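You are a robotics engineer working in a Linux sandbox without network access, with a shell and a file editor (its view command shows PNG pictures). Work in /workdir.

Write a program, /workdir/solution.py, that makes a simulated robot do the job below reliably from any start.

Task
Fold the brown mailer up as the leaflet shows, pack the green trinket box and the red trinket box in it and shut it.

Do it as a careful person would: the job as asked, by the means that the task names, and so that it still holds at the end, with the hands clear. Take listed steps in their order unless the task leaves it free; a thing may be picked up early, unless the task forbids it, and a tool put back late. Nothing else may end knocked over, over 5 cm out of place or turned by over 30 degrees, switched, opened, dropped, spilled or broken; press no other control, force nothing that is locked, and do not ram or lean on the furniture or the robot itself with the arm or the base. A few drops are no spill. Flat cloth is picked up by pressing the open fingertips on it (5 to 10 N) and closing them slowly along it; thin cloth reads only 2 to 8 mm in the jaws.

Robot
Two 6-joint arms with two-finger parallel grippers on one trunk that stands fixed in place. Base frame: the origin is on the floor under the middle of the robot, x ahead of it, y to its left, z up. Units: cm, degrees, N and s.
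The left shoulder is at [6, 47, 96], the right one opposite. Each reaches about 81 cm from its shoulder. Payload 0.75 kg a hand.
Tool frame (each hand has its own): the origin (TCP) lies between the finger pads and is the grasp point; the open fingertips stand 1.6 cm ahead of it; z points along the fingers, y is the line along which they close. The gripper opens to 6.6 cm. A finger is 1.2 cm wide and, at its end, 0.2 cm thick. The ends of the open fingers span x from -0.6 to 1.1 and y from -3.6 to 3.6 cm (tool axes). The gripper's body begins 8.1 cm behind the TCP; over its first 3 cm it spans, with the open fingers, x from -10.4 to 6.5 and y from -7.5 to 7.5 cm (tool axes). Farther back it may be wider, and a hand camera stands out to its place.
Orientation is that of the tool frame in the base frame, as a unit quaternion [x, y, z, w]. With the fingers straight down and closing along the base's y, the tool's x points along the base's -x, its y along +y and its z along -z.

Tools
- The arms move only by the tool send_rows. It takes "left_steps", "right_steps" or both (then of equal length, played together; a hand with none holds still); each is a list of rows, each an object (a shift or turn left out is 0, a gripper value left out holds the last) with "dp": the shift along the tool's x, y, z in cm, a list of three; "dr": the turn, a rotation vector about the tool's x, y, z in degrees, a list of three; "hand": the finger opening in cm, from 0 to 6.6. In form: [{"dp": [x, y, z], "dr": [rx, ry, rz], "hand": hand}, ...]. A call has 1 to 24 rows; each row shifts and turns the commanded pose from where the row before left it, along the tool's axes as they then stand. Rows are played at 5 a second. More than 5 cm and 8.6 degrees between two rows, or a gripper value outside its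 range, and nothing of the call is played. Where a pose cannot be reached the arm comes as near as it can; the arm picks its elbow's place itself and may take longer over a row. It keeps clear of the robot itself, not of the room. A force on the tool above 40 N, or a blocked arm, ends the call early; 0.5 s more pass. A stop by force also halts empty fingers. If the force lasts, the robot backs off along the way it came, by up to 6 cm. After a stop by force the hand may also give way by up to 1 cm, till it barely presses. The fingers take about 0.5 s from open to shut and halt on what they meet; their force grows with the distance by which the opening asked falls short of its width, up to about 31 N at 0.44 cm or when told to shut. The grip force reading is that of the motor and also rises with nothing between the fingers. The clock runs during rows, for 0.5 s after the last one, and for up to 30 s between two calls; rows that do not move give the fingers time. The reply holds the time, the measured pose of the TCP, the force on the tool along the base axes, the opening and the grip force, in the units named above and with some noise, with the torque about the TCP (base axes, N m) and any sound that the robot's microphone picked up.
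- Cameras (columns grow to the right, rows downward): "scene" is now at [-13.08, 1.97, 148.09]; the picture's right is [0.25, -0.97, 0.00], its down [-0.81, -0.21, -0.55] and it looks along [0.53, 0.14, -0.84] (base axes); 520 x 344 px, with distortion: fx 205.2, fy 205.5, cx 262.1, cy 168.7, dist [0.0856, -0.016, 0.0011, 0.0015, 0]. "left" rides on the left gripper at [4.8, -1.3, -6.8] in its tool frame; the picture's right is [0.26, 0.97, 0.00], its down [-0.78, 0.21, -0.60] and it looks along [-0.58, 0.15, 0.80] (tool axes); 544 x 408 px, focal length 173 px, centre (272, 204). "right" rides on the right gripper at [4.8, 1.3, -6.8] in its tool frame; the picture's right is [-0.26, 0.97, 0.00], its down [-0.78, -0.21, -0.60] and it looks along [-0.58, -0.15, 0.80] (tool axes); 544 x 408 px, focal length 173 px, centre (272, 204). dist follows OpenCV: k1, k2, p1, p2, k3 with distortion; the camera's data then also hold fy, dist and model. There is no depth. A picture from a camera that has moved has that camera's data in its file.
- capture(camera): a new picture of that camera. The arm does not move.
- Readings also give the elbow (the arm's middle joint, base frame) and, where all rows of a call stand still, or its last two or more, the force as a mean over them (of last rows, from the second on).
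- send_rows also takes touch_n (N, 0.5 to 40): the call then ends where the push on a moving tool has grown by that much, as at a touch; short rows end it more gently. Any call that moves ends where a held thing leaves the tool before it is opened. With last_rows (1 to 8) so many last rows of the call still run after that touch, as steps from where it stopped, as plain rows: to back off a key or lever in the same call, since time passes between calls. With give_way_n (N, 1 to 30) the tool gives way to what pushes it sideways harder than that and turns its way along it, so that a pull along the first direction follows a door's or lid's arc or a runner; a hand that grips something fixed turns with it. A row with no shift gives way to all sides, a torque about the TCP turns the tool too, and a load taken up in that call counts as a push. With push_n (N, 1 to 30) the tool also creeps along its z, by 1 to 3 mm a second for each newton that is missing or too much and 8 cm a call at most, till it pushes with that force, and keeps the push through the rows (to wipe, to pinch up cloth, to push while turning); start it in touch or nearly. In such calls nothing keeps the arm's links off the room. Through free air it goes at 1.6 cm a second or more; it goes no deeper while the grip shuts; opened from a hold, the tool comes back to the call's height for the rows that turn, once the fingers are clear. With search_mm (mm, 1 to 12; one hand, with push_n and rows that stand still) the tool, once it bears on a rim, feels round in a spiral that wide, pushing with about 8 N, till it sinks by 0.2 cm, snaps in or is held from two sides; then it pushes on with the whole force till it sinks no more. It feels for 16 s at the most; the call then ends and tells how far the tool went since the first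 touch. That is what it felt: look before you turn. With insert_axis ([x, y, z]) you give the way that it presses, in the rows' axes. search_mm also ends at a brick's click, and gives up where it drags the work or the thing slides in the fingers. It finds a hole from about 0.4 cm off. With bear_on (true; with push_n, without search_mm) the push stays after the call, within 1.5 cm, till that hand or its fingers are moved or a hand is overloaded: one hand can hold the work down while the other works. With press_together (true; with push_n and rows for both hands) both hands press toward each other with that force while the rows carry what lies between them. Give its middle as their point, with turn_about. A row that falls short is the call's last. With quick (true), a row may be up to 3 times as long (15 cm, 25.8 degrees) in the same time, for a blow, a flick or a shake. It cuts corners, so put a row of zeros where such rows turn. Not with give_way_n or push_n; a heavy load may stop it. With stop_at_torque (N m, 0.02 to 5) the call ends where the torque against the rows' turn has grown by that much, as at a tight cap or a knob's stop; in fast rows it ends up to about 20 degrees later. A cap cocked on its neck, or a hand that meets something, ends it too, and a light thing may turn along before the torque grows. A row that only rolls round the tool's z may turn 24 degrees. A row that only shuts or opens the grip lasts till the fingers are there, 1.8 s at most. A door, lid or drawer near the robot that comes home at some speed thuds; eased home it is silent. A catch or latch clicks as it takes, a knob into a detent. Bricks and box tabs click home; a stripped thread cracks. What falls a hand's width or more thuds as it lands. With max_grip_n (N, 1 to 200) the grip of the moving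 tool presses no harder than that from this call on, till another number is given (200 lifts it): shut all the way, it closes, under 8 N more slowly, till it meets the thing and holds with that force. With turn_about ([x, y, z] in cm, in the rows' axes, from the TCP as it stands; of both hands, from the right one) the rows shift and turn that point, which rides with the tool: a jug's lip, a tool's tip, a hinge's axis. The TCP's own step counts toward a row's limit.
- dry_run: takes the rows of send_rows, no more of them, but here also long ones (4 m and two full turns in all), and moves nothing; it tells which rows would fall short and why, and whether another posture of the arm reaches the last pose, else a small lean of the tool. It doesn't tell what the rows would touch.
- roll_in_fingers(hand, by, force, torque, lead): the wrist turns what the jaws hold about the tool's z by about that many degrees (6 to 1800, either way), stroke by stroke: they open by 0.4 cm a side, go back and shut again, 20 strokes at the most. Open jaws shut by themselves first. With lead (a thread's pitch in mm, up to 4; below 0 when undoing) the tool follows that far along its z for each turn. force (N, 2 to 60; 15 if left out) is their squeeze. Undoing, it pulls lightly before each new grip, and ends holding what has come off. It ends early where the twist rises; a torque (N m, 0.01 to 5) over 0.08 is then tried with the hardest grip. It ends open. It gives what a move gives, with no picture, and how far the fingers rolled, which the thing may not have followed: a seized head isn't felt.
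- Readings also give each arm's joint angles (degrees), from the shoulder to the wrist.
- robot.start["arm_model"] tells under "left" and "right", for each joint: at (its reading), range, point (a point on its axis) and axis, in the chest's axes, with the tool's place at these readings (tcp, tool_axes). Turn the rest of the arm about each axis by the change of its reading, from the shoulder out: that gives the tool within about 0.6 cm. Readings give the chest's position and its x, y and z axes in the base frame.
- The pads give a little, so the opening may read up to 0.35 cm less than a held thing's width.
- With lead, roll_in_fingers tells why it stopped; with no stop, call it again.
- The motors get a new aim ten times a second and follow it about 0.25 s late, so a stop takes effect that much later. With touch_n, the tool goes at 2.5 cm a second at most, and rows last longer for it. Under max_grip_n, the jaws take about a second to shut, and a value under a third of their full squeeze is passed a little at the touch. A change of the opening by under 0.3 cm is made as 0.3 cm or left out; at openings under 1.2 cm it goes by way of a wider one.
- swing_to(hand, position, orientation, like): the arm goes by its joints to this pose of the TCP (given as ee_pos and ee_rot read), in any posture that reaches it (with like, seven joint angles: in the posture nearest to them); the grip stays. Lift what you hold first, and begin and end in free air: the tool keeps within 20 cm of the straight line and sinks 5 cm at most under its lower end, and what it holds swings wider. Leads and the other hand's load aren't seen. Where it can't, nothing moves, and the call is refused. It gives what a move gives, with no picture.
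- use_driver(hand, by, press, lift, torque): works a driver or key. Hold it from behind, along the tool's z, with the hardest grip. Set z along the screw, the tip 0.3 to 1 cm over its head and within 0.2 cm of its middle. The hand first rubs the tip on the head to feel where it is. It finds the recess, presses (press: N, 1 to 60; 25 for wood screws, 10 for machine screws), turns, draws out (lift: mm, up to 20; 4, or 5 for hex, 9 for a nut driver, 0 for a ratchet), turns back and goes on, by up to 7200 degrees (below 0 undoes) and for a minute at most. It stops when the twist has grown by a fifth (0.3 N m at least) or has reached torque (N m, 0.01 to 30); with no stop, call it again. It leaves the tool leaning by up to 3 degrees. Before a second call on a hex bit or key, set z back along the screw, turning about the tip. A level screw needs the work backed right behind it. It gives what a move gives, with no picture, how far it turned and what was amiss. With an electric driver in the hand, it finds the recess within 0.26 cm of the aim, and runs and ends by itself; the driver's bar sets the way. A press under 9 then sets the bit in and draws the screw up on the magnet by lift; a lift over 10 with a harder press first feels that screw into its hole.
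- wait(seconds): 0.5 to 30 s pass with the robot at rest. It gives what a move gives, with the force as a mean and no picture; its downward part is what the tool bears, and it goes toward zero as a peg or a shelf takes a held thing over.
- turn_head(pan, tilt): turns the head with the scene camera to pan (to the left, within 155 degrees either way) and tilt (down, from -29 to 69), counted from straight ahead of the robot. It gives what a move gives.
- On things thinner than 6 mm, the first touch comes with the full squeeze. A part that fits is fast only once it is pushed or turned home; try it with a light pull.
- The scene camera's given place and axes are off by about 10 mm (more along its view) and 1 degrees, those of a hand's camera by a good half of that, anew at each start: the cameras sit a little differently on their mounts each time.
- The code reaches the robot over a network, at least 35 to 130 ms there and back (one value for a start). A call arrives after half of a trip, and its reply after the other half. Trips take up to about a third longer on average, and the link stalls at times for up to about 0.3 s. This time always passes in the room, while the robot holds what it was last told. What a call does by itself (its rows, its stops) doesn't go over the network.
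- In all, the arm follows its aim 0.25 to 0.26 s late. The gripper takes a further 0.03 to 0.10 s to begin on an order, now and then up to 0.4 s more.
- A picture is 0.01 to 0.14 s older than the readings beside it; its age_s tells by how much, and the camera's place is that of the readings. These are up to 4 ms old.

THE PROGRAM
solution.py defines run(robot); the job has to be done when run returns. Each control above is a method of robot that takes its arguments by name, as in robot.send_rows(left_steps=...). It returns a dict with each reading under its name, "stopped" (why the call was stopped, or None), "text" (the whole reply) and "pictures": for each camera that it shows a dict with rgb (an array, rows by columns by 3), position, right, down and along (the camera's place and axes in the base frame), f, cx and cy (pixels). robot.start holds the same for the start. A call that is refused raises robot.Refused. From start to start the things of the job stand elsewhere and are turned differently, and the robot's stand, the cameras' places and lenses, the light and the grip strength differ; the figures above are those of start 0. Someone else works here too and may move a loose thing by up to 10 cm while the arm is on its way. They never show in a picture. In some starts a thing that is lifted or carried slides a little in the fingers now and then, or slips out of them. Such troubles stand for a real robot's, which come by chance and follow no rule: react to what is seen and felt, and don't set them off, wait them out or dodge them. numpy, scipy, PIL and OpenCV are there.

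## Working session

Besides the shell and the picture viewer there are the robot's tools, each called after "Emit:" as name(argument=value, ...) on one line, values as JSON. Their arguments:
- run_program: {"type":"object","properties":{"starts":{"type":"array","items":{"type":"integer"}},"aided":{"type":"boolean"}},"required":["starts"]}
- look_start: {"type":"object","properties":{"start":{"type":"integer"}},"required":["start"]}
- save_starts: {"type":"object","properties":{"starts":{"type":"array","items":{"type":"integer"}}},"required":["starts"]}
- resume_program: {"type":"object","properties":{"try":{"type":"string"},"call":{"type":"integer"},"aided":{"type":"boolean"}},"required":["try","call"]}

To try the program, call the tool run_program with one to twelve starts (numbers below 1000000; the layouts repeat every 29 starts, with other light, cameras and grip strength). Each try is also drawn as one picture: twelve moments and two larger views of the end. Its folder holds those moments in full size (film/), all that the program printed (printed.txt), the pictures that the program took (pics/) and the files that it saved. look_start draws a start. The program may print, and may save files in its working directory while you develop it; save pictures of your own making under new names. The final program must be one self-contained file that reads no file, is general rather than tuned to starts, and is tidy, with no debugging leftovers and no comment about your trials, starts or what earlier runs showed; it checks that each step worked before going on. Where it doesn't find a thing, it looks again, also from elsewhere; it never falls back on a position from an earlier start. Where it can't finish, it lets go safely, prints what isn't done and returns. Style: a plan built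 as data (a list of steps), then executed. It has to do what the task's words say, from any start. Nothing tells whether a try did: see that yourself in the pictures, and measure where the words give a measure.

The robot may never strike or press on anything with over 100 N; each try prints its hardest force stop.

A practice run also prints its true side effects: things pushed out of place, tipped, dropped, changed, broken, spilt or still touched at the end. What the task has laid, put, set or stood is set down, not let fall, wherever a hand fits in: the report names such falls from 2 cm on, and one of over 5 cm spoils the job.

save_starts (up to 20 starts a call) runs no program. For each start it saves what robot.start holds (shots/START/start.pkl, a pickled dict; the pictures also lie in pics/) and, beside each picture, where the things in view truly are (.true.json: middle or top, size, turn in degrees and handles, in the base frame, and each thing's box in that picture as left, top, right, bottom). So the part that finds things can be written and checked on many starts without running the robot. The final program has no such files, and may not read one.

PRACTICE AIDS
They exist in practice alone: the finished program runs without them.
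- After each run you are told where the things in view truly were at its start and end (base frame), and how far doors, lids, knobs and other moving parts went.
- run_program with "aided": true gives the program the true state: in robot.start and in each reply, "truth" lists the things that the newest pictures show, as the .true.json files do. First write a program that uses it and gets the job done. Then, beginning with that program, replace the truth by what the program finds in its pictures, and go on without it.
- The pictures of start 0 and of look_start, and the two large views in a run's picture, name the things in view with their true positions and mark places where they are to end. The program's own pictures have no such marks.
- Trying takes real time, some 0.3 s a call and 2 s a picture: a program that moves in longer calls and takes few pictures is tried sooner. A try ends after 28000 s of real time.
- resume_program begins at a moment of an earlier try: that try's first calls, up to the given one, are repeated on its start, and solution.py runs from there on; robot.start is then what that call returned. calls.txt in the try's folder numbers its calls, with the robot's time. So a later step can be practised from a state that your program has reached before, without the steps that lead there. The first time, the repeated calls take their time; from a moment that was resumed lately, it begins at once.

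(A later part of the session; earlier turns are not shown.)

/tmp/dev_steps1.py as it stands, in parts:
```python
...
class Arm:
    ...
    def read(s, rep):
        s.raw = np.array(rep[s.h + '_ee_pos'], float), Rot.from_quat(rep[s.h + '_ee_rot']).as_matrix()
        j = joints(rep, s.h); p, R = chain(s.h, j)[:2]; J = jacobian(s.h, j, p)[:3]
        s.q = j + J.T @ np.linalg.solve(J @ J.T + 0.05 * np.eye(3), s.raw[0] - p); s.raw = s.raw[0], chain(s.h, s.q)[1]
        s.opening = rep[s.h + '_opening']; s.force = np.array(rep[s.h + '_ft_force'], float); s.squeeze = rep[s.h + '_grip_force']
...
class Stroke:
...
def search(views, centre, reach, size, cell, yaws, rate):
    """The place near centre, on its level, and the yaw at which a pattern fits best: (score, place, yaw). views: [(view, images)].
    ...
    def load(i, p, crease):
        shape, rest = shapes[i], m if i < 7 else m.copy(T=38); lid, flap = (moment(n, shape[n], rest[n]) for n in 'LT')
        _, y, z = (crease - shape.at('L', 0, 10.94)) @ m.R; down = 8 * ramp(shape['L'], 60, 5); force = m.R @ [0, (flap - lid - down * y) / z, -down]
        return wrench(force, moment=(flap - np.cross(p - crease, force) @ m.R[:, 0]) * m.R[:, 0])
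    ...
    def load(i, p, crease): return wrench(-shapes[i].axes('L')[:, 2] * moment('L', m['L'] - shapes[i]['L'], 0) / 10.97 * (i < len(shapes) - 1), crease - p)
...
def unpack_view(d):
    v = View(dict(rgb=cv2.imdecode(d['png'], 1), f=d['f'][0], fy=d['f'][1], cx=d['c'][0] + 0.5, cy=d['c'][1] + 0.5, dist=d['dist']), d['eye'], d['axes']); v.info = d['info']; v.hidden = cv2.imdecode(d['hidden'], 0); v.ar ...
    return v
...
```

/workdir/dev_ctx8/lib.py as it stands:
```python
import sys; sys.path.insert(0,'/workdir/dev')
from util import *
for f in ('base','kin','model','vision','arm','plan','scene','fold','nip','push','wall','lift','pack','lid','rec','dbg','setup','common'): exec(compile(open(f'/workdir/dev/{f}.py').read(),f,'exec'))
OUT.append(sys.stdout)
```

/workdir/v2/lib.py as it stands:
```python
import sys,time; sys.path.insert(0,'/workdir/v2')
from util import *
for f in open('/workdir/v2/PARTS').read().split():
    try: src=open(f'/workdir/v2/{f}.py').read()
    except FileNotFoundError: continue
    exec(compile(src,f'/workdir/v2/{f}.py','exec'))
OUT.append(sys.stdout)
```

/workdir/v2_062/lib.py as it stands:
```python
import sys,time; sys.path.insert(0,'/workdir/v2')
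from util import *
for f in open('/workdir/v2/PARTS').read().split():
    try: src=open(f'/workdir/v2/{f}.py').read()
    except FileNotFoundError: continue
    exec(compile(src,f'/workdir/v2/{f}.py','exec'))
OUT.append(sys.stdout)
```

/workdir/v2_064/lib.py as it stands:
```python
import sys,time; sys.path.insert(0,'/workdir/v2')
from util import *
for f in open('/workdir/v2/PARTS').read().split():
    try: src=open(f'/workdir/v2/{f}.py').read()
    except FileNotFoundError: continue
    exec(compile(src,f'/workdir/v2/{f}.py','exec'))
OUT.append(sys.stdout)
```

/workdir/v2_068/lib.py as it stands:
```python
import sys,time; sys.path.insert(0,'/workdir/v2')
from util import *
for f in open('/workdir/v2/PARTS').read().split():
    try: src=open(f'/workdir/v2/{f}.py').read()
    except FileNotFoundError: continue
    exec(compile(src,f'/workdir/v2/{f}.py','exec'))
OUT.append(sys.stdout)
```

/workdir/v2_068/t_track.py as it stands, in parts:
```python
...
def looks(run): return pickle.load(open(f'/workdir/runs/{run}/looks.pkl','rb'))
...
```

View /tmp/s.png

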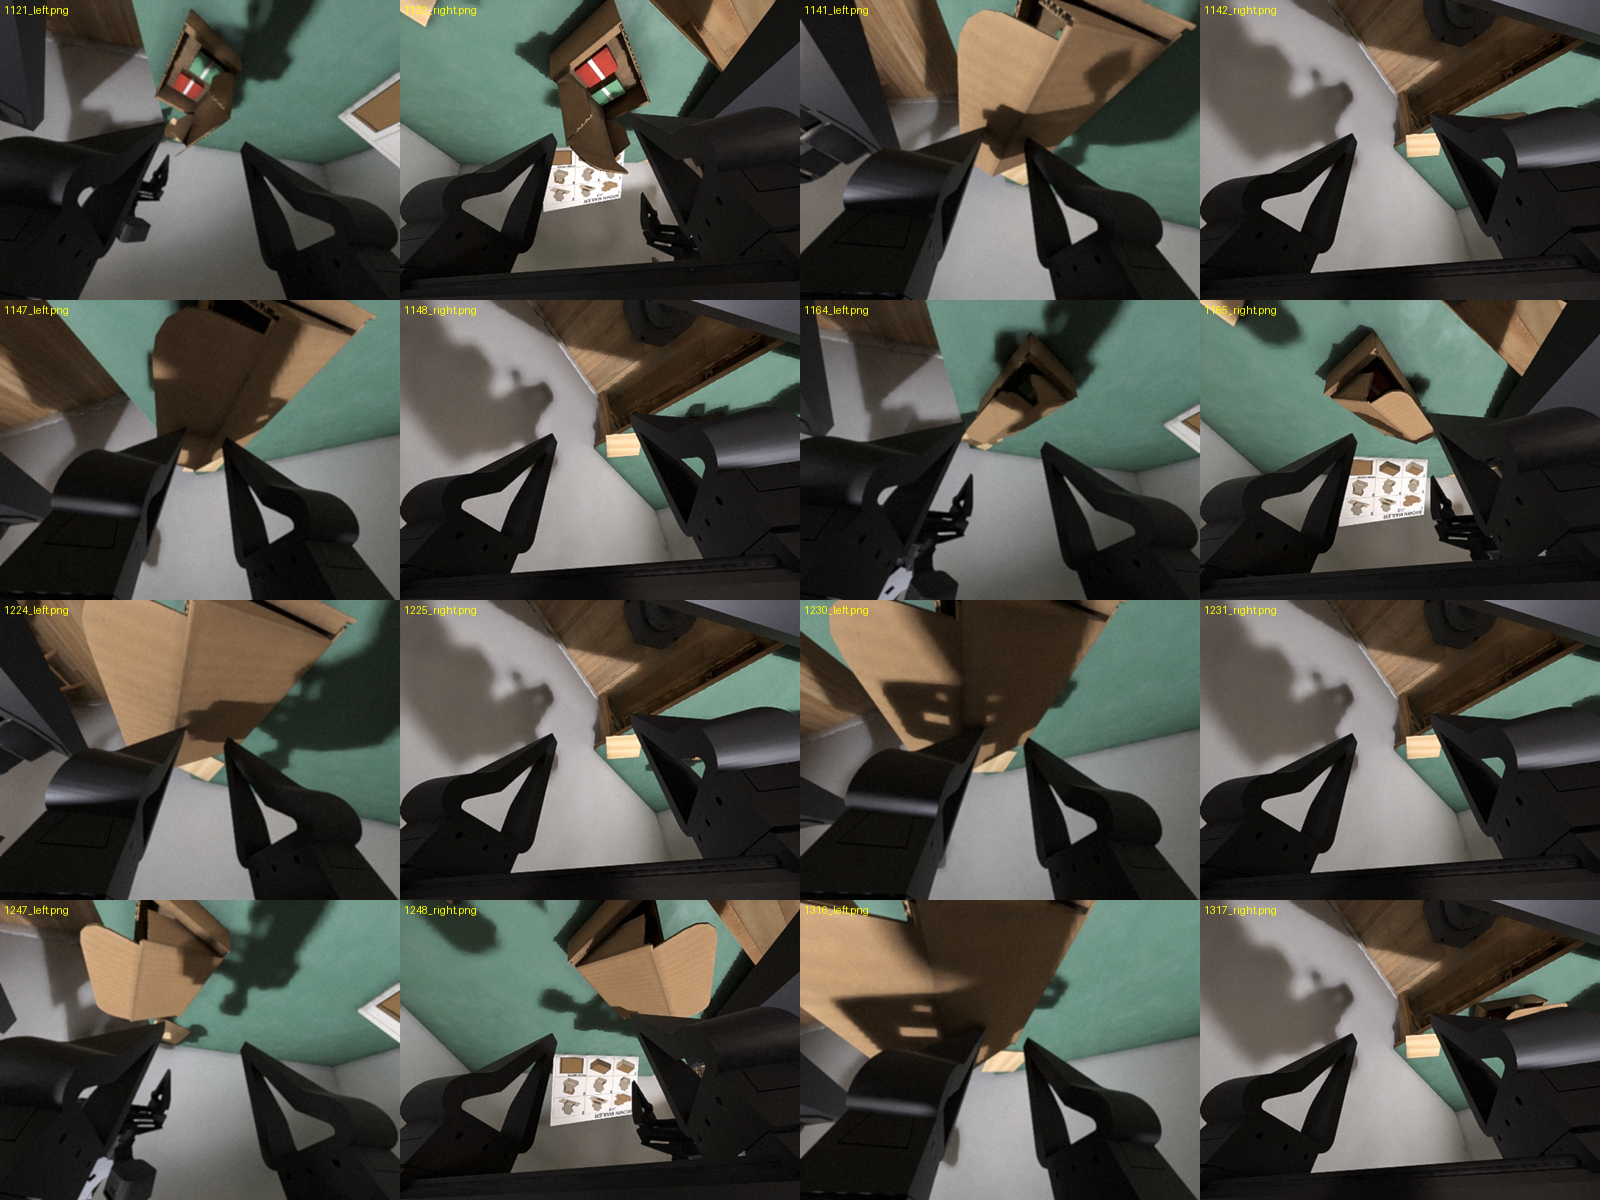

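```bash
cd /workdir && for s in 70 72 75; do awk '/^## tuck the lid/,/^## press/' runs/068_start$s/out.txt | cut -c1-150 | head -40; done; cat v2/hold.py
```

```text
## tuck the lid in 901
  plan left cost 0.2 gap 1.00 z[0.3 -0.2 -0.9] x[-0.9 -0.1 -0.3] 
    f x[0 0 0] l911 [0.0 6.2 18.3] e[0 0 -2] F[6 6 1] o4.6 g0 
    f x[0 0 1] l912 [0.0 4.0 18.1] e[0 0 1] F[6 5 0] o4.6 g0 
    f x[0 0 0] l913 [0.0 2.9 17.2] e[0 1 1] F[4 4 2] o4.6 g1 
    f x[-1 0 0] l914 [0.0 2.2 16.4] e[0 1 1] F[6 4 2] o4.6 g1 
    f x[-1 -1 0] l915 [0.0 1.8 15.5] e[0 0 0] F[3 0 6] o4.6 g1 
    f x[-1 -1 0] l916 [-0.1 1.9 14.8] e[-1 0 -1] F[3 -1 6] o4.6 g1 
    f x[-1 -1 0] l917 [-0.1 1.9 13.9] e[-1 -2 -3] F[0 -2 6] o4.6 g1 
    f x[0 0 1] l918 [-0.1 1.8 13.5] e[-1 0 -1] F[0 -1 7] o3.4 g1 
    glance L=13 |37.1 3.4 -77 [107, 139, 152]
    seen L 13 T 116
    f x[0 0 0] l922 [-0.2 0.8 12.8] e[-2 4 0] F[5 4 2] o3.5 g1 
    f x[0 -1 0] l923 [0.1 -0.8 12.2] e[1 0 3] F[5 3 3] o3.5 g2 
    f x[1 0 -1] l924 [0.1 -1.9 11.2] e[1 -2 4] F[2 3 3] o3.5 g2 
    glance L=38 T=125 |35.9 2.7 -78 [94, 144, 151]
    seen L 38 T 125
    f x[0 0 0] l928 [-0.1 -2.4 9.7] e[-1 0 0] F[0 1 4] o3.5 g3 
    f x[0 0 0] l929 [-0.1 -2.9 8.6] e[-1 -1 0] F[0 0 4] o3.5 g3 
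    f x[1 0 0] l930 [0.0 -3.2 7.7] e[0 -1 0] F[0 1 4] o3.5 g3 
    f x[1 1 0] l931 [-0.1 -3.4 7.0] e[-1 -1 1] F[2 1 3] o3.5 g3 
    f x[2 1 -1] l932 [-0.2 -3.9 7.2] e[-2 -2 1] F[0 0 1] o4.7 g1 
    f x[2 1 -1] l933 [-0.2 -4.3 7.6] e[-2 2 1] F[0 0 0] o5.6 g0 
    f x[2 1 -1] l934 [-0.2 -4.7 7.8] e[-2 1 0] F[-3 -2 3] o6.3 g0 
    f x[2 0 -1] l935 [0.0 -4.9 6.7] e[0 2 -1] F[0 0 4] o6.3 g1 
    f x[2 0 -1] l936 [0.0 -5.0 5.8] e[0 2 1] F[0 0 4] o6.3 g1 
    press l937 [-0.1 -5.1 5.4] e[-1 1 -3] F[1 2 9] o6.3 g0 
  => F=90 B=90 L=89 T=87 lfe=90 lbe=90 lo=90 lt=90 li=90 lw=90 rfe=90 rbe=90 ro=90 rt=90 ri=90 rw=90 |35.1 2.4 -79 [256, 216, 198]
## put the board back 943
    board 1.33 55.2 -18.6 74.6 78
    astray -1.2 9.5 0.0 0.0
  plan right cost 1.1 gap 0.40 z[-0.1 0.2 -1.0] x[0.3 -0.9 -0.3] 
    on r953 [24.4 15.8 0.6] e[-1 1 -2] F[0 1 4] o2.0 g0 
    drawn r954 [14.8 16.1 0.6] e[-1 -2 -2] F[6 -6 6] o2.0 g1 
    board 1.35 53.9 -9.1 74.6 78
    astray [0. 0. 0.] 0.0
  => F=90 B=90 L=92 T=85 lfe=90 lbe=90 lo=90 lt=90 li=90 lw=90 rfe=90 rbe=90 ro=90 rt=90 ri=90 rw=90 |35.2 2.5 -79 [258, 240, 212]
END calls 964 real 2955 s cpu 252 s
## tuck the lid in 1011
  plan left cost 0.9 gap 0.56 z[0.2 -0.3 -1.0] x[-1.0 0.0 -0.2] 
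    f x[0 0 0] l1023 [0.0 6.1 18.3] e[0 -1 -2] F[8 6 0] o4.6 g0 
    f x[0 0 1] l1024 [-0.1 3.9 17.7] e[-1 -1 -1] F[7 6 0] o4.6 g0 
    f x[0 0 1] l1025 [-0.1 2.8 16.9] e[-1 0 -1] F[7 5 2] o4.6 g0 
    f x[1 0 1] l1026 [-0.1 2.2 16.2] e[-1 1 0] F[7 3 4] o4.6 g1 
    f x[1 0 1] l1027 [-0.1 2.1 15.2] e[-1 2 -2] F[1 0 6] o4.6 g1 
    f x[1 0 1] l1028 [-0.1 2.0 14.6] e[-1 1 -2] F[0 0 6] o4.6 g1 
    f x[1 0 1] l1029 [-0.1 2.0 13.7] e[-1 -1 -4] F[-6 -5 5] o4.6 g2 
    f x[0 0 1] l1030 [0.0 1.7 13.3] e[0 -1 -2] F[-1 0 6] o3.4 g2 
    glance |35.5 3.4 -79 [81, 109, 175]
    seen L 18 T 115
    f x[0 0 0] l1034 [-0.2 0.4 12.5] e[-2 0 -2] F[6 4 2] o3.4 g2 
    f x[1 0 0] l1035 [-0.1 -0.8 11.7] e[-1 -1 0] F[6 3 0] o3.4 g3 
    f x[2 1 0] l1036 [-0.1 -1.8 10.8] e[-1 -1 1] F[4 2 2] o3.4 g3 
    glance T=119 |35.1 3.3 -80 [89, 99, 138]
    seen L 44 T 119
    f x[0 0 0] l1040 [-0.2 -2.5 9.5] e[-2 -1 -1] F[0 1 4] o3.4 g4 
    f x[1 1 0] l1041 [-0.2 -3.0 8.5] e[-2 -2 -1] F[0 1 3] o3.4 g4 
    f x[2 1 0] l1042 [-0.2 -3.2 7.6] e[-2 -1 -1] F[0 0 3] o3.4 g4 
    f x[2 1 -1] l1043 [-0.2 -3.4 6.9] e[-2 -1 0] F[-1 0 3] o3.4 g4 
    f x[2 1 -1] l1044 [-0.3 -4.1 6.8] e[-3 -4 -2] F[0 -1 0] o4.6 g1 
    f x[2 1 0] l1045 [-0.4 -4.6 7.1] e[-4 -1 -2] F[-1 0 0] o5.6 g1 
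    f x[2 1 0] l1046 [-0.4 -5.0 7.4] e[-4 -1 -2] F[-4 -2 2] o6.2 g0 
    f x[2 1 0] l1047 [-0.2 -5.1 6.6] e[-2 0 0] F[-1 1 4] o6.2 g0 
    f x[2 1 0] l1048 [-0.2 -5.2 5.4] e[-2 0 -1] F[0 1 3] o6.2 g1 
    press l1049 [-0.2 -5.3 5.3] e[-2 0 -2] F[1 2 9] o6.2 g1 
  => F=90 B=90 L=84 T=92 lfe=90 lbe=90 lo=90 lt=90 li=90 lw=90 rfe=90 rbe=90 ro=90 rt=90 ri=90 rw=90 |34.8 3.2 -81 [241, 240, 189]
## put the board back 1055
    board 0.86 54.0 -16.4 74.6 15
    astray 7.8 5.8 0.0 0.0
  plan right cost 1.8 gap 0.40 z[-0.4 0.3 -0.9] x[-0.7 0.6 0.5] 
    on r1065 [22.4 15.9 0.8] e[0 -1 -1] F[1 -2 8] o2.0 g0 
    drawn r1066 [18.1 24.4 0.8] e[2 -1 -1] F[4 -9 8] o2.0 g0 
    board 1.12 61.7 -10.9 74.6 18
    astray [0.   0.25 0.  ] -3.0
  => F=90 B=90 L=84 T=92 lfe=90 lbe=90 lo=90 lt=90 li=90 lw=90 rfe=90 rbe=90 ro=90 rt=90 ri=90 rw=90 |34.7 3.2 -81 [257, 187, 189]
END calls 1078 real 3290 s cpu 285 s
## tuck the lid in 892
  plan left cost 0.2 gap 1.00 z[0.3 -0.2 -0.9] x[-0.9 -0.1 -0.3] 
    f x[0 0 0] l901 [0.3 6.2 18.6] e[3 1 1] F[8 3 0] o4.6 g0 
    f x[-1 0 0] l902 [0.1 3.9 18.1] e[1 -1 2] F[7 3 1] o4.6 g0 
    f x[-1 0 0] l903 [0.0 2.8 17.2] e[0 0 1] F[8 2 2] o4.6 g0 
    f x[-1 0 0] l904 [0.0 2.3 16.2] e[0 2 0] F[-1 0 5] o4.6 g0 
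    f x[-1 0 0] l905 [0.0 2.2 15.4] e[0 4 -2] F[0 0 7] o4.6 g1 
    f x[-1 -1 0] l906 [0.0 2.2 14.6] e[0 3 -2] F[2 0 5] o4.6 g1 
    f x[-1 -1 1] l907 [0.0 2.1 14.0] e[0 1 -2] F[1 0 6] o4.6 g1 
    f x[-1 -1 1] l908 [0.0 1.9 13.7] e[0 1 1] F[-2 1 7] o3.3 g4 
    glance |38.1 0.7 -62 [82, 183, 138]
    seen L 15 T 112
STOP stopped in row 3 (left hand): the held thing left the tool; the commanded pose i []
    f x[0 0 0] l915 [0.1 0.8 12.9] e[1 4 1] F[4 2 3] o3.3 g2 
    f x[-1 0 0] l916 [0.2 -0.6 12.0] e[2 2 2] F[6 2 1] o3.3 g3 
    f x[-2 -1 0] l917 [0.2 -1.9 10.8] e[2 -2 0] F[1 0 4] o3.3 g3 
    glance T=119 |37.9 0.2 -62 [84, 155, 85]
    seen L 46 T 119
    f x[0 0 0] l921 [0.0 -2.4 9.6] e[0 0 -1] F[-5 1 3] o3.3 g3 
    f x[0 0 0] l922 [0.3 -2.8 8.9] e[3 0 2] F[-1 0 3] o3.3 g3 
    f x[-2 0 0] l923 [0.0 -3.2 7.6] e[0 -1 -1] F[-5 0 3] o3.3 g4 
    f x[-2 0 1] l924 [-0.1 -3.4 6.9] e[-1 0 -1] F[-4 1 3] o3.3 g3 
    f x[-2 0 1] l925 [-0.2 -3.7 6.7] e[-2 0 -4] F[4 1 0] o4.6 g1 
    f x[-1 0 2] l926 [-0.2 -4.4 7.2] e[-2 0 -2] F[4 0 -1] o5.6 g1 
    f x[-1 0 2] l927 [-0.1 -4.6 7.7] e[-1 2 -1] F[1 -1 0] o6.2 g0 
    f x[0 0 2] l928 [0.2 -4.9 6.9] e[2 2 2] F[0 2 3] o6.2 g0 
    f x[-1 0 2] l929 [0.2 -5.0 5.7] e[2 2 0] F[-1 0 4] o6.2 g1 
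    press l930 [0.0 -5.1 5.4] e[0 1 -3] F[4 1 7] o6.2 g1 
  => F=90 B=90 L=85 T=92 lfe=90 lbe=90 lo=90 lt=90 li=90 lw=90 rfe=90 rbe=90 ro=90 rt=90 ri=90 rw=90 |38.0 0.4 -61 [270, 195, 92]
## put the board back 936
    board 1.42 54.7 -21.7 74.6 78
    astray 9.2 9.5 0.0 3.000000000000007
  plan right cost 2.3 gap 0.40 z[-0.2 0.4 -0.9] x[0.5 -0.8 -0.5] 
    on r945 [27.2 1.2 0.8] e[-1 0 -1] F[0 -1 5] o2.0 g0 
    drawn r946 [23.5 13.7 0.8] e[0 -2 -2] F[0 -9 7] o2.0 g0 
    board 1.22 63.5 -12.4 74.6 81
    astray [0.5  0.25 0.  ] 0.0
  => F=90 B=90 L=84 T=92 lfe=90 lbe=90 lo=90 lt=90 li=90 lw=90 rfe=90 rbe=90 ro=90 rt=90 ri=90 rw=90 |38.0 0.4 -62 [271, 203, 99]
END calls 957 real 2886 s cpu 257 s

CREASE = {'F': 16.1, 'B': 16.1, 'L': 14.4, 'T': 13.4, 'e': 4.8, 'o': 11.3, 't': 10.7, 'i': 10.7, 'w': 10.1}
def hand_of(name): return -1 if name[0] == 'l' else 1
def springs_to(angle): return max(0.0, 0.58 * (angle - 13))
def moment(name, angle, rest):
    """What it takes (N cm) to bend a crease to that angle from where it rests."""
    peak = 15 + max(rest, 0) / 0.58
    return CREASE[name[-1]] * (1.4 + 0.002 * angle) * min(1.0, max(0.0, angle - rest) / (peak - rest))
def bending_force(m, shape, names, point, helped=0.0, softness=1.0):
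    """The force at a point that holds these creases of the mailer in that shape."""
    _, _, axes, pivots = shape.frames(); levers = np.array([np.cross(axes[IDX[n]], point - pivots[IDX[n]]) for n in names])
    need = np.array([moment(n, shape[n], m[n]) for n in names]) - helped
    return np.linalg.solve(levers.T @ levers + softness * np.eye(3), levers.T @ need)
def lowest(R, opening):
    """The height of the fingers' lowest point, from between the fingertips."""
    return (finger_points(opening) @ R[2]).min()
def bearing(shape, panel, x, y, R, opening=0.0, finger=0):
    """Where the hand is when a finger bears on the panel's outer face at (x, y)."""
    A, t = (v[IDX[panel]] for v in shape.frames()[:2]); p = A @ [x, y, 0] + t - R[:, 1] * finger * opening / 2
    P = finger_points(round(opening, 1)); P = (p + P[P[:, 1] * finger >= 0] @ R.T - t) @ A
    u = np.clip((P[:, :2] + [21, 13]) * 20, 0, 839).astype(int); on = LABELS[u[:, 1], u[:, 0]] == IDX[panel]
    return p - A[:, 2] * (P[on, 2].max(initial=0) + THICK / 2)
def option(cost, a, make, *values, counted=0.0): return cost + counted, a, functools.partial(make, *values), counted

def finger_holds(a, m, cloud, spots):
    """The shut fingers bear on the floor, or on the top of a finished side wall. spots: (cost, x, y)."""
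    def make(p, R, touch):
        p = p - lowest(R, 0) * UP
        return [Mark(p + 2.5 * UP - 0.5 * R[:, 2], R, 0, m, alone=True), Mark(p, R, 0, cloud, touch)]
    for cost, x, y in spots:
        on_wall = abs(x) > 7.5; p = m.at('floor', x, y, 5.55 if on_wall else THICK / 2)
        touch = [n for n in NAMES if n[0] == 'lr'[x > 0] and n[1] != 'w'] if on_wall else ('floor', 'B', 'table')
        for lean, R in attitudes((0, 14, 28), 180) if on_wall else attitudes((0, 14, 28, 42), 45):
            R = m.R @ R; effort = reach_cost(a, p, R)
            if effort < 3: yield option(cost + (lean / (30 if on_wall else 34)) ** 2, a, make, p, R, touch, counted=effort)
def wall_holds(a, m, cloud, spots):
    """The jaws take the front wall from above and press it down. spots: (cost, x)."""
    upright = m.copy(F=max(m['F'], 87))
    def make(x, R):
        p = m.at('F', x, -9.0)
        return [Mark(p - 4 * R[:, 2], R, 2.6, m, alone=True), Mark(p, R, 2.6, m, ('F',), alone=True), Mark(upright.at('F', x, -9.0), R, 0.3, cloud, ('F',))]
    for (cost, x), side, out, flip in itertools.product(spots, (0, 15, -15, 30, -30, 42, -42), (-2, 3), (1, -1)):
        yield option(cost + (side / 33) ** 2 + (out + 2) / 10, a, make, x, m.R @ rot([out, 0, 0]) @ rot([0, side, 0]) @ frame(-UP, y=[0, flip, 0]))
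def holds(m, floor=(), wall=()):
    def options(a, stroke):
        cloud = joined([k.m for k in stroke.marks]); return [*finger_holds(a, m, cloud, floor), *wall_holds(a, m, cloud, wall)]
    return options
def box_holds(m):
    """The holds on a box whose walls all stand."""
    return holds(m, [(0.1 * abs(y + 3), x, y) for x in (-8.05, 8.05) for y in (-3, -4.5, 0)], [(0.3, x) for x in (-4.5, -2.4, 2.4, 4.5)])

def stand_by(rig, w, a, margin=1.5):
    p = np.array([30, 3 - 39 * SIGN[a.h], 105.0]); travel(rig, w, a, a.solve(p, stance(a.h, p, 5, 0, 0)), margin=margin)
def stance(h, p, lean, swing, spin):
    """Tool axes at p: leaning away from the shoulder, swung to the left of that, and spun about the fingers."""
    d = np.asarray(p) - SH[h]
    return Rz(math.degrees(math.atan2(d[1], d[0]))) @ rot([swing, -lean, 0]) @ np.diag([-1.0, 1, -1]) @ Rz(spin)
def approach(rig, w, stroke):
    """Bring the hand to the start of its stroke."""
    a = stroke.arm; w.tried.append((a.h, stroke.marks[-1].R)); travel(rig, w, a, stroke.postures[0].q, stroke.marks[0].opening); rig.settle(a, 0.15)
def begin(rig, w, stroke):
    """Take the other arm away if it is in the way, go to the start and see that the mailer hasn't moved meanwhile."""
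    b = rig.other(stroke.arm)
    if Posture(b, b.q, b.opening).apart(sweep(stroke.postures)) < 2.5: stand_by(rig, w, b)
    approach(rig, w, stroke); check_still(rig, w)
def bear_down(rig, a, force):
    load = force
    for _ in range(3):
        rig.press(a, -load * UP)
        if abs(a.force[2] - force) < 3: break
        load = min(force + 10, load + 0.8 * (force - a.force[2]))
def take(rig, a, mark):
    """Go in with open jaws and shut them."""
    rig.move(a, [mark], speed=1.2); rig.settle(a); rig.grip(a, 0, max_grip_n=200); a.gripping = True
def hold_down(rig, w, hold, force):
    a, last = hold.arm, hold.marks[-1]; begin(rig, w, hold)
    if len(hold.marks) == 2: rig.move(a, [(last.p + 0.7 * UP, last.R)], speed=0.8)
    else: take(rig, a, hold.marks[1])
    rig.move(a, [(last.p, last.R, None, -6 * UP)], speed=0.4); bear_down(rig, a, force); trace(rig, a, 'hold')
def withdraw(rig, a, *shifts):
    """Stop pushing, then shift the hand."""
    p, R = a.pose(); a.goal = a.q.copy(); rig.move(a, [(p + shift, R) for shift in (0, *shifts)], speed=1.5)
def release(rig, a, opening, distance):
    """Stop pushing, open the jaws where they are and draw them back."""
    a.goal, a.gripping = a.q.copy(), False; rig.move(a, [a.pose()]); rig.grip(a, opening); withdraw(rig, a, -distance * a.pose()[1][:, 2])
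def let_go(rig, hold):
    if len(hold.marks) == 2: withdraw(rig, hold.arm, 3 * UP)
    else: release(rig, hold.arm, 2.6, np.linalg.norm(hold.marks[0].p - hold.marks[1].p) + 0.5)
def beside(rig, w, stroke, options):
    """With the mailer held: see where it lies now, fit the stroke to that and go to its start."""
    glance(rig, w); stroke = choose_beside(rig, w, stroke.arm, options(w.m)); describe(w, stroke); approach(rig, w, stroke)
    return stroke.marks

def between(a, marks):
    """Steps through the marks, with the jaws moving a little at a time."""
    steps = []
    for k in marks:
        p, R, opening, load = steps[-1] if steps else (*a.pose(a.goal), a.opening, wrench(a.load)); turn = rv(k.R @ R.T)
        n = 0 if k.opening is None else math.ceil(abs(k.opening - opening) / 0.6 - 0.3)
        steps += [(p + (k.p - p) * t, rot(turn * t) @ R, opening + (k.opening - opening) * t, load + (wrench(k.load) - load) * t) for t in np.arange(1, n) / max(n, 1)]
        steps.append((k.p, k.R, k.opening, wrench(k.load)))
    return steps
def braced(b, load):
    """A row in which the holding arm leans against the other one's push."""
    return b.goal, None, np.r_[-BRACE * load[:2], b.load[2]]
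def stretched(rows, n): return [rows[((i + 1) * len(rows) - 1) // n] for i in range(n)]
def pushing(mark, load): return Mark(mark.p, mark.R, mark.opening, mark.m, load=load)
def gripping(marks): return [Mark(k.p, k.R, None, k.m, load=k.load) for k in marks]
def follow(rig, a, marks, most, extra=(0, 0, 0), holder=None, holder_marks=None, slack=3.5, **options):
    """Go through the marks; where the hand lags, it pushes harder, by up to most newtons. Returns that extra force."""
    a.planted = False
    for i, k in enumerate(marks):
        plans = {a: rig.rows(a, between(a, [pushing(k, wrench(k.load) + wrench(extra))]), 0.8)}
        if holder_marks: plans[holder] = stretched(rig.rows(holder, [holder_marks[i]], 0.3), len(plans[a]))
        elif holder: plans[holder] = [braced(holder, load) for _, _, load in plans[a]]
        rig.play(plans, **options); trace(rig, a, 'f x[%s]' % fmt(np.array(extra) @ WORLD[0].m.R, 0), k is marks[-1]); lag = k.p - a.pose()[0]
        if np.linalg.norm(lag) > slack or (k.opening and a.opening > k.opening + 0.3 and a.squeeze > 14): raise Trouble('the %s hand is held up' % a.h)
        J = jacobian(a.h, a.q)[:3] * 180 / math.pi; soft = J @ (J.T / np.degrees(STIFF)[:, None]) / 100
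        extra = extra + 0.6 * np.linalg.solve(soft + 0.05 * np.eye(3), lag); extra *= min(1, most / (np.linalg.norm(extra) + 1e-9))
    return extra
def ease_back(rig, a, marks, holder):
    """Go back through the marks with a fading push, so that the flap doesn't snap."""
    rows = rig.rows(a, between(a, [pushing(k, k.load * ramp(-i, 1 - len(marks), 1)) for i, k in enumerate(marks[::-1])]), 1.5)
    rig.play({a: rows, holder: [braced(holder, load) for _, _, load in rows]})
```

```bash
cd /workdir && cat v2/arm.py; grep -n -A14 'def bending_force\|def moment\|def bearing\|def lowest\|def wrench' v2/fold.py v2/plan.py v2/model.py | cut -d- -f3- | cut -c1-260 | head -70
```

```text
TIP = np.array([0.38, 0, 1.51])
STIFF = np.radians([75, 275, 235, 52, 190, 25])
MOST_SAG = np.array([1.0, 2.7, 2.1, 1.3, 1.5, 1.7])
class Trouble(Exception):
    """A step can't go on as planned."""
class NoRoom(Trouble):
    """The hands can't do a step where the mailer lies."""
class NoWay(Trouble):
    """An arm finds no free way."""
class Slipped(Trouble):
    """What the jaws held has left them."""
class Lost(Exception):
    """The mailer can't be made out in the pictures."""
class Moved(Trouble):
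    """A thing isn't where it was seen."""
def jacobian(h, q, point=None):
    p, R, ax, pt = chain(h, q); p = p + R @ TIP if point is None else point
    return np.vstack([np.cross(ax, p - pt).T * math.pi / 180, ax.T])

def wrench(force=None, at=(0, 0, 0), moment=0.0):
    """Force and moment about the point between the fingertips, for a force that acts that far from it."""
    force = np.zeros(3) if force is None else np.asarray(force, float)
    return force if len(force) == 6 else np.r_[force, np.cross(at, force) + moment]

class Arm:
    """One arm. Its poses are true poses of the point between the fingertips."""
    def __init__(s, h):
        s.h = h; s.zero = np.zeros(6); s.base = np.zeros(3); s.tip = TIP.copy(); s.cam_p = CAM_P[h]; s.cam_R = CAM_R[h]
        s.band = np.array([0.28, 0.7, 0.26, 0.2, 0.18, 0.28]); s.planted = s.gripping = s.unsure = False; s.held = None; s.sag = np.zeros(6); s.side = np.zeros(6); s.load = np.zeros(3)
    def read(s, rep):
        s.raw = np.array(rep[s.h + '_ee_pos'], float), Rot.from_quat(rep[s.h + '_ee_rot']).as_matrix()
        j = joints(rep, s.h); p, R = chain(s.h, j)[:2]; J = jacobian(s.h, j, p)[:3]
        s.q = j + J.T @ np.linalg.solve(J @ J.T + 0.05 * np.eye(3), s.raw[0] - p); s.raw = s.raw[0], chain(s.h, s.q)[1]
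        s.opening = rep[s.h + '_opening']; s.force = np.array(rep[s.h + '_ft_force'], float); s.squeeze = rep[s.h + '_grip_force']
    def pose(s, q=None):
        p, R = chain(s.h, (s.q if q is None else q) + s.zero)[:2]; return p + R @ s.tip + s.base, R
    def solve(s, p, R):
        q = ik(s.h, np.asarray(p) - R @ s.tip - s.base, R); return None if q is None else q - s.zero
    def camera(s, q=None):
        p, R = s.pose(q); return p + R @ (s.cam_p - TIP), R @ s.cam_R
    def give(s, q, load):
        return jacobian(s.h, q).T @ (load * np.repeat([180 / math.pi, 1], 3)) / 100 / STIFF
    def aims(s, path, loads):
        """Joint commands that make up for sag and friction and press with the given loads."""
        out, side, last = [], s.side.copy(), s.q
        for q, load in zip(path, loads):
            side = np.clip(side + (q - last) / 0.08, -1, 1) * (not s.planted); last, s.load = q, wrench(load)
            out.append(q + s.give(q, s.load) + s.sag + s.band * side)
        s.side, s.goal = side, last
        return out

class Rig:
    """The robot, seen as two calibrated arms."""
    def __init__(s, robot):
        s.robot = robot; s.clicks = 0; s.head = None; s.left, s.right = s.arms = Arm('left'), Arm('right'); s.take(robot.start)
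        for a in s.arms: s.sync(a)
    def other(s, a): return s.arms[a is s.left]
    def take(s, rep):
        s.clicks += sum(line.count('click') for line in rep.get('text', '').splitlines() if 'heard' in line)
        if 'left_ee_pos' in rep:
            for a in s.arms: a.read(rep)
        record(s, rep)
        return rep
    def sync(s, a):
        a.cmd, a.goal, a.side, a.load = a.raw, a.q.copy(), np.zeros(6), np.zeros(3)
    def command(s, a, pose, q):
        """Set the commanded pose by a swing, in the posture nearest to q. Returns whether the swing got there."""
        rep = s.take(s.robot.swing_to(hand=a.h, position=pose[0].tolist(), orientation=Rot.from_matrix(pose[1]).as_quat().tolist(), like=[q[0], q[1], 0, *q[2:]]))
        a.unsure = bool(rep['stopped']); a.cmd = a.raw if a.unsure else pose[:2]
        return not a.unsure
    def swing(s, a, q):
        s.command(a, chain(a.h, q), q); a.goal, a.side, a.load = np.array(q, float), np.zeros(6), np.zeros(3)
    def resume(s, poses):
        """A stop drops the commands to somewhere near the tools. Set them to these poses again."""
        for a in s.arms: a.cmd, a.unsure = a.raw, True
        with contextlib.suppress(s.robot.Refused):
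            for _ in range(3):
                if all(s.command(a, pose, a.q) for a, pose in poses): return
    def make_sure(s, a):
        """After a stop or a row that fell short the commanded pose is known only roughly; a small swing sets it anew."""
        if a.unsure:
            with contextlib.suppress(s.robot.Refused): s.swing(a, a.q + a.sag - [0, 0.5, 0, 0, 0, 0]); a.goal = a.q.copy()
    def script(s, aims):
        """The rows of one call toward the first of these aims, each with the number of its aim and the poses that it commands. aims: [{arm: (position, axes, opening)}]."""
        script = []
        for i, aim in enumerate(aims):
            gaps = {a: (p - a.cmd[0], rv(R @ a.cmd[1].T)) for a, (p, R, _) in aim.items()}
            parts = math.ceil(max(max(np.linalg.norm(d) / 4.9, np.linalg.norm(w) / 8.4, 0.1) for d, w in gaps.values()))
            if len(script) + parts > 24: break
            for _ in range(parts):
                script.append((i, {}, {}))
                for a, (d, w) in gaps.items():
                    pos, R = a.cmd; a.cmd = script[-1][2][a] = pos + d / parts, rot(w / parts) @ R
                    script[-1][1][a] = row = {'dp': (R.T @ d / parts).tolist(), 'dr': (R.T @ w / parts).tolist()}
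                    if aim[a][2] is not None: row['hand'] = float(np.clip(aim[a][2], 0, 6.6))
            for a in aim: a.cmd = aim[a][:2]
        return script
    def play(s, plans, **options):
        """plans: {arm: [(joints, opening or None, load)]}, one entry for each row. A flap that leaves a hand which only pushes it doesn't end them."""
        aims = [{} for _ in range(max(map(len, plans.values())))]; patience = 4
        for a, plan in plans.items():
            joints, openings, loads = zip(*plan, *[(plan[-1][0], None, plan[-1][2])] * (len(aims) - len(plan)))
            for aim, q, opening in zip(aims, a.aims(joints, loads), openings): aim[a] = *chain(a.h, q)[:2], opening
        while aims:
            resting = {a: a.cmd for a in s.arms}; script = s.script(aims)
            rep = s.take(s.robot.send_rows(**{a.h + '_steps': [rows[a] for _, rows, _ in script] for a in aims[0]}, **options))
            stop = rep['stopped'] or ''; short = ' '.join(text for name, text in rep.items() if 'out of reach' in name); slipped = 'held thing left' in stop
            row = re.search(r'row (\d+)', stop or short); reached, _, poses = script[min(int(row[1]) if row else 24, len(script)) - 1]
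            if stop or short: log('STOP', stop[:80], [v for k, v in rep.items() if 'out of reach' in k])
            if slipped and patience and not any(a.gripping and a.h + ' hand' in stop for a in s.arms):
                s.resume(sorted({**resting, **poses}.items(), key=lambda entry: entry[0].h + ' hand' in stop)); aims = aims[reached:]; patience -= 1
            elif stop:
                for a in s.arms: s.sync(a); a.unsure = True
                raise (Slipped if slipped else Trouble)(stop)
            elif short:
                for a, pose in poses.items(): s.sync(a); a.cmd, a.unsure = pose, True
                raise Trouble('a pose is out of reach')
            else: aims = aims[reached + 1:]
    def rows(s, a, marks, speed=3.5, turn=6.0, straight=True):
        """Rows through the marks (position, axes[, opening[, load]]), straight or by the joints."""
        out, q0, load0 = [], a.goal, wrench(a.load)
        for mark in marks:
            p, R, opening, load = (*mark, None, None)[:4]; load = wrench(load)
            q1 = a.solve(p, R); p0, R0 = a.pose(q0); w = rv(R @ R0.T)
            if q1 is None: raise Trouble('a pose is out of reach')
            if straight:
                n = max(1, math.ceil(max(np.linalg.norm(p - p0) / speed, np.linalg.norm(w) / turn, np.linalg.norm((load - load0)[:3]) / 4) - 1e-6))
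                path = [a.solve(p0 + (p - p0) * t, rot(w * t) @ R0) for t in np.arange(1, n + 1) / n]
                if any(q is None for q in path): raise Trouble('a path is out of reach')
            else:
                path = s.blend(a, q0, q1, speed, turn); n = len(path)
            out += [(q, opening if i == 0 else None, load0 + (load - load0) * (i + 1) / n) for i, q in enumerate(path)]
            q0, load0 = q1, load
        return out
    def blend(s, a, q0, q1, speed=3.5, turn=6.0):
        poses = [a.pose(q0 + (q1 - q0) * t) for t in np.linspace(0, 1, 9)]
        n = max(1, math.ceil(8 * max(max(np.linalg.norm(u[0] - v[0]) / speed, np.linalg.norm(rv(u[1].T @ v[1])) / turn) for u, v in zip(poses, poses[1:]))))
        return [q0 + (q1 - q0) * (i + 1) / n for i in range(n)]
    def move(s, a, marks, speed=3.5, turn=6.0, straight=True, **options):
        a.planted = False
        s.play({a: s.rows(a, marks, speed, turn, straight)}, **options)
    def settle(s, a, tol=0.1, tries=4):
        """In free air: bring the tool to its goal, and learn how the arm sags here."""
        for _ in range(tries):
            miss = a.goal - a.q; off = jacobian(a.h, a.q) @ miss
            if np.linalg.norm(off[:3]) < tol and np.linalg.norm(off[3:]) < 1.0: return
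            a.sag = np.clip(a.sag + 0.7 * miss, -MOST_SAG, MOST_SAG); s.play({a: [(a.goal, None, np.zeros(3))]})
    def press(s, a, load, opening=None, **options):
        """Bear with this load on what the fingers touch now."""
        a.goal, a.planted = a.q.copy(), True
        s.play({a: s.rows(a, [(*a.pose(), opening, load)])}, **options)
    def grip(s, a, opening, **options):
        s.play({a: [(a.goal, opening, a.load), (a.goal, None, a.load)]}, **options)
    def picture(s, name): return s.take(s.robot.capture(camera=name))['pictures'][name]
```

```bash
cd /workdir && cat /tmp/a.py; cat > /tmp/c1.py <<'E'
exec(open('/tmp/a.py').read())
import glob,re
from PIL import Image, ImageDraw
ims=[]
for s in (70,71,72,73,74,75,76):
    d='/workdir/runs/068_start%d'%s; L=pickle.load(open(d+'/looks.pkl','rb')); txt=open(d+'/out.txt').read(); c=int(re.search(r'## tuck the lid in (\d+)',txt)[1]); h=re.search(r'## tuck the lid in \d+\n  plan (\w+)',txt)[1]
    G=[e for e in L if e['kind']=='glance' and e['call']>c][:1]
    for e in G:
        v=unpack_view(e['views'][h=='right']); im=Image.fromarray(v.rgb[:260,130:450]).resize((400,325)); ImageDraw.Draw(im).text((4,4),str(s),fill=(255,255,0)); ims.append(im)
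for k in ('1141','1224','1310','1344','1505'):
    f=glob.glob('/workdir/runs/069_start85/pics/%s_left.png'%k)
    if f: im=Image.fromarray(np.array(Image.open(f[0]).convert('RGB'))[:260,130:450]).resize((400,325)); ImageDraw.Draw(im).text((4,4),'85 '+k,fill=(255,255,0)); ims.append(im)
S=Image.new('RGB',(1600,975))
for i,im in enumerate(ims): S.paste(im,((i%4)*400,(i//4)*325))
S.save('/tmp/s.png')
E
cd /tmp && python3 /tmp/c1.py; cd /workdir; for d in runs/065_start*; do echo $d; awk '/^## tuck the lid/,/seen L/' $d/out.txt | grep -o ' [LT]=[0-9]*\|seen.*\|##' | tr -d '\n' | cut -c1-200; echo; done
```

```text
exec(open('/workdir/v2/lib.py').read())
def load_state(run,start,call):
    S=pickle.load(open('/workdir/runs/%03d_start%s/states.pkl'%(run,start),'rb')); arms,head,d,last=pickle.loads(S[call])
    class Robot: start=load(4)
    rig=Rig(Robot); w=World(None); w.__dict__.update(d); w.m=Mailer(*d['m']); WORLD[:]=[w]
    for a,x in zip(rig.arms,arms): a.__dict__.update(x); a.q=a.goal.copy()
    return rig,w
runs/065_start10
## L=11 T=124seen L 12 T 119

runs/065_start28
## L=12 T=121seen L 14 T 111

runs/065_start31
## L=16 T=115seen L 18 T 110

runs/065_start32
## L=13 T=118seen L 14 T 110

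runs/065_start37
## L=14 T=119seen L 15 T 110

runs/065_start43

runs/065_start46
## L=16 T=118seen L 17 T 117

runs/065_start49
```

View /tmp/s.png

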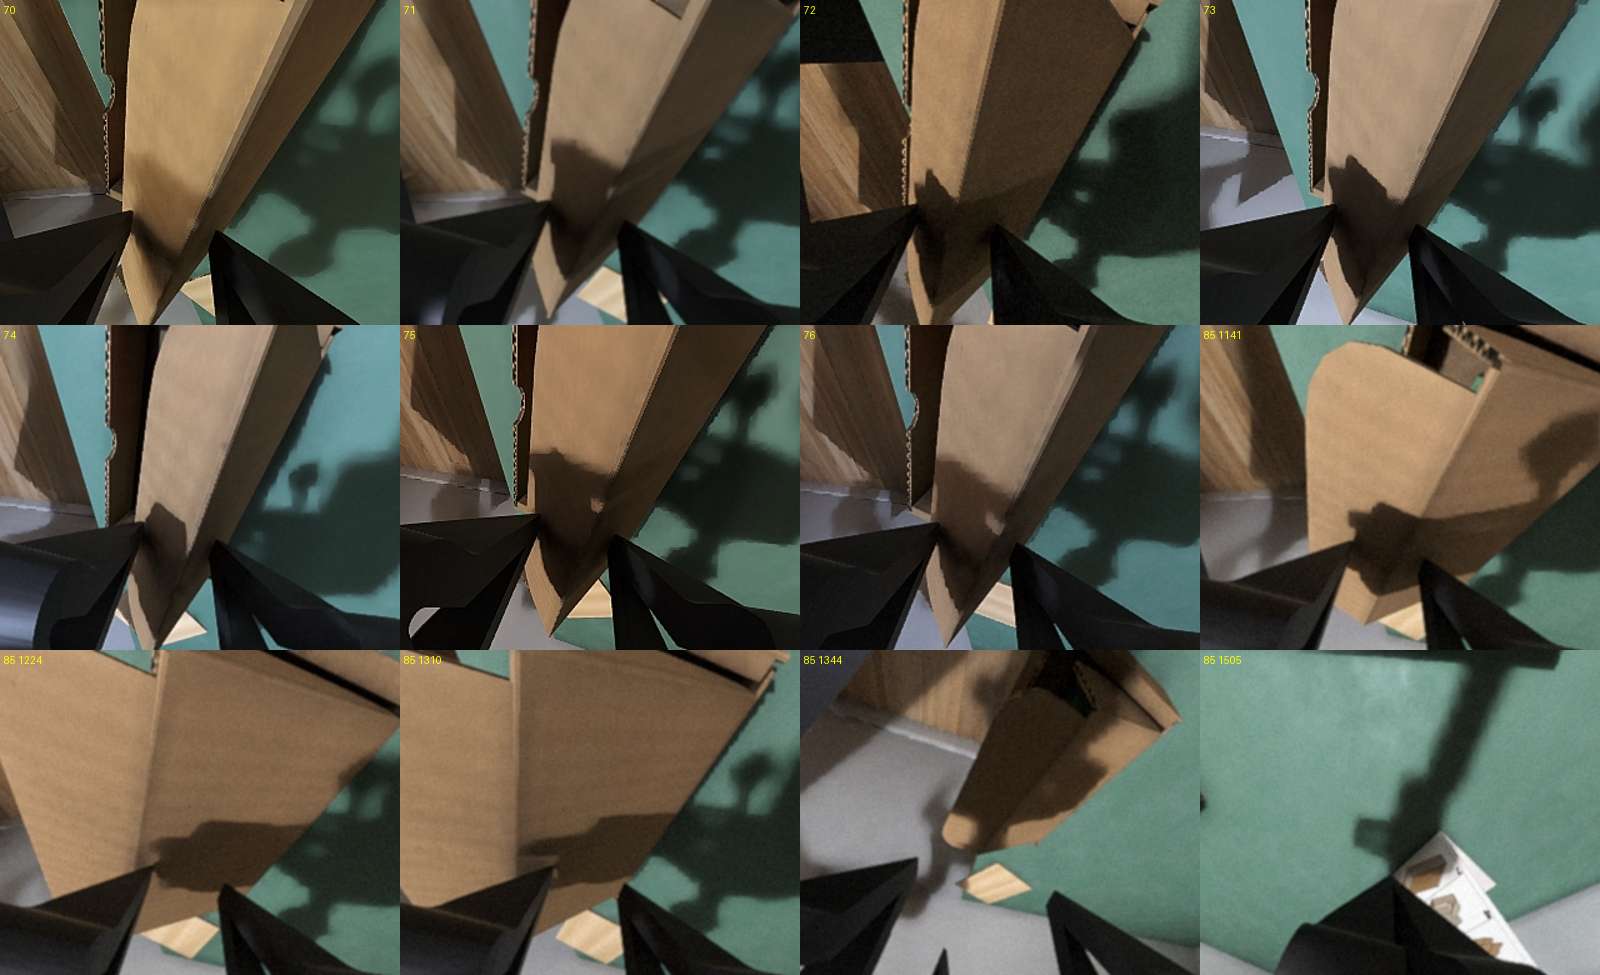

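```bash
cd /workdir && for d in runs/06[2468]_start*; do echo -n "$(basename $d | sed 's/_start/\//'): "; awk '/^## fold the tuck/{on=1} on&&/^  plan/{printf "%s %s %s %s; ",$2,$7,$8,$9} on&&/=>/{s=""; for(i=1;i<=NF;i++) if($i~/^[LT][=+-]/) s=s" "$i; printf "%s | ", s; on=0}' $d/out.txt; echo; done | paste - - | cut -c1-200; awk '/^## fold the tuck/,/^## tuck/' runs/065_start10/out.txt | cut -c1-150; awk '/^## tuck/,/seen/' runs/065_start10/out.txt | cut -c1-150; awk '/^## tuck/,/seen/' runs/065_start31/out.txt | cut -c1-150
```

```text
062/0: left z[0.2 0.0 -1.0];  T=37 | 	062/11: left z[0.2 0.0 -1.0];  T=38 | 
062/12: left z[0.2 0.0 -1.0];  T=40 | 	062/16: left z[0.2 0.0 -1.0];  T=39 | 
062/18: left z[0.3 0.0 -0.9];  T=39 | 	062/2: left z[0.3 0.0 -0.9];  T=39 | 
062/20: left z[0.2 0.0 -1.0];  T=35 | 	062/22: left z[0.2 0.0 -1.0];  T=36 | 
062/25: left z[0.2 0.0 -1.0];  T=37 | 	062/26: left z[0.2 0.0 -1.0];  T=39 | 
062/3: left z[0.3 0.0 -0.9];  T=40 | 	062/6: left z[0.2 0.0 -1.0];  T=39 | 
064/30: left z[0.2 0.0 -1.0];  T=39 | 	064/33: left z[0.2 0.0 -1.0];  T=39 | 
064/34: left z[0.2 0.0 -1.0];  T=36 | 	064/36: left z[0.2 0.0 -1.0];  T=39 | 
064/38: left z[0.2 0.0 -1.0];  T=40 | 	064/39: left z[0.2 0.0 -1.0];  T=38 | 
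064/42: left z[0.2 0.0 -1.0];  T=36 | 	064/44: left z[0.2 0.0 -1.0];  T=38 | 
064/48: left z[0.2 0.0 -1.0];  T=40 | 	064/50: left z[0.2 0.0 -1.0];  T=36 | 
064/53: left z[0.3 0.0 -0.9];  T=38 | 	064/56: left z[0.2 0.0 -1.0];  T=39 | 
066/58: left z[0.2 0.0 -1.0];  T=38 | 	066/59: left z[0.2 0.0 -1.0];  T=40 | 
066/60: left z[0.3 0.0 -0.9];  T=39 | 	066/61: left z[0.3 0.0 -0.9];  T=38 | 
066/62: left z[0.2 0.0 -1.0];  T=39 | 	066/63: left z[0.2 0.0 -1.0];  T=38 | 
066/64: left z[0.2 0.0 -1.0];  L=3 T=35 | 	066/65: left z[0.2 0.0 -1.0];  T=39 | 
066/66: left z[0.2 0.0 -1.0];  T=38 | 	066/67: left z[0.2 0.0 -1.0];  T=39 | 
066/68: left z[0.2 0.0 -1.0];  T=38 | 	066/69: left z[0.2 0.0 -1.0];  T=38 | 
068/70: left z[0.2 0.0 -1.0];  T=39 | 	068/71: left z[0.2 0.0 -1.0];  L=3 T=36 | 
068/72: left z[0.2 0.0 -1.0];  T=38 | 	068/73: left z[0.2 0.0 -1.0];  T=40 | 
068/74: left z[0.2 0.0 -1.0];  T=40 | 	068/75: left z[0.2 0.0 -1.0];  T=39 | 
068/76: left z[0.2 0.0 -1.0];  T=37 | 	068/77: left z[0.2 0.0 -1.0];  T=40 | 
068/78: left z[0.2 0.0 -1.0];  T=37 | 	068/79: left z[0.2 0.0 -1.0];  T=40 | 
068/80: left z[0.2 0.0 -1.0];  T=39 | 	068/81: left z[0.2 0.0 -1.0];  L=6 T=34 | 
## fold the tuck flap 899
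  plan left cost 0.0 gap 1.00 z[0.2 0.0 -1.0] x[-1.0 0.0 -0.2] 
    grip l908 [0.1 5.6 18.4] e[1 0 0] F[5 1 0] o0.2 g20  |39.6 2.9 -66 t1
    f x[0 0 0] l917 [-0.2 3.5 17.7] e[-2 -2 -1] F[2 -1 5] o0.2 g20 L=4 T=41 |39.5 3.4 -65
  => B=90 F=90 lbe=90 lfe=90 li=87 lw=90 lo=90 lt=92 rbe=90 rfe=90 ri=88 rw=91 ro=90 rt=91 T=39 |39.4 3.3 -66 | fit 0.0 0.0 0.0 [228, 246, 245] 
## tuck the lid in 925
## tuck the lid in 925
  plan left cost 0.2 gap 1.00 z[0.3 -0.2 -0.9] x[-0.9 -0.1 -0.3] 
    f x[-1 0 1] l942 [-0.1 1.8 13.5] e[-1 0 -1] F[2 1 6] o3.5 g1 L=11 T=124 |38.8 2.9 -66
    glance  | fit -0.1 0.0 0.2 [97, 139, 218] T-5 
    seen L 12 T 119
## tuck the lid in 934
  plan left cost 0.5 gap 1.00 z[0.3 -0.2 -0.9] x[-0.9 -0.1 -0.3] 
    f x[-1 -1 0] l954 [0.0 1.8 13.8] e[0 0 2] F[1 1 6] o3.5 g2 L=16 T=115
    glance  | fit -0.1 -0.2 0.1 [90, 125, 205] T-6 ri+3 
    seen L 18 T 110
```

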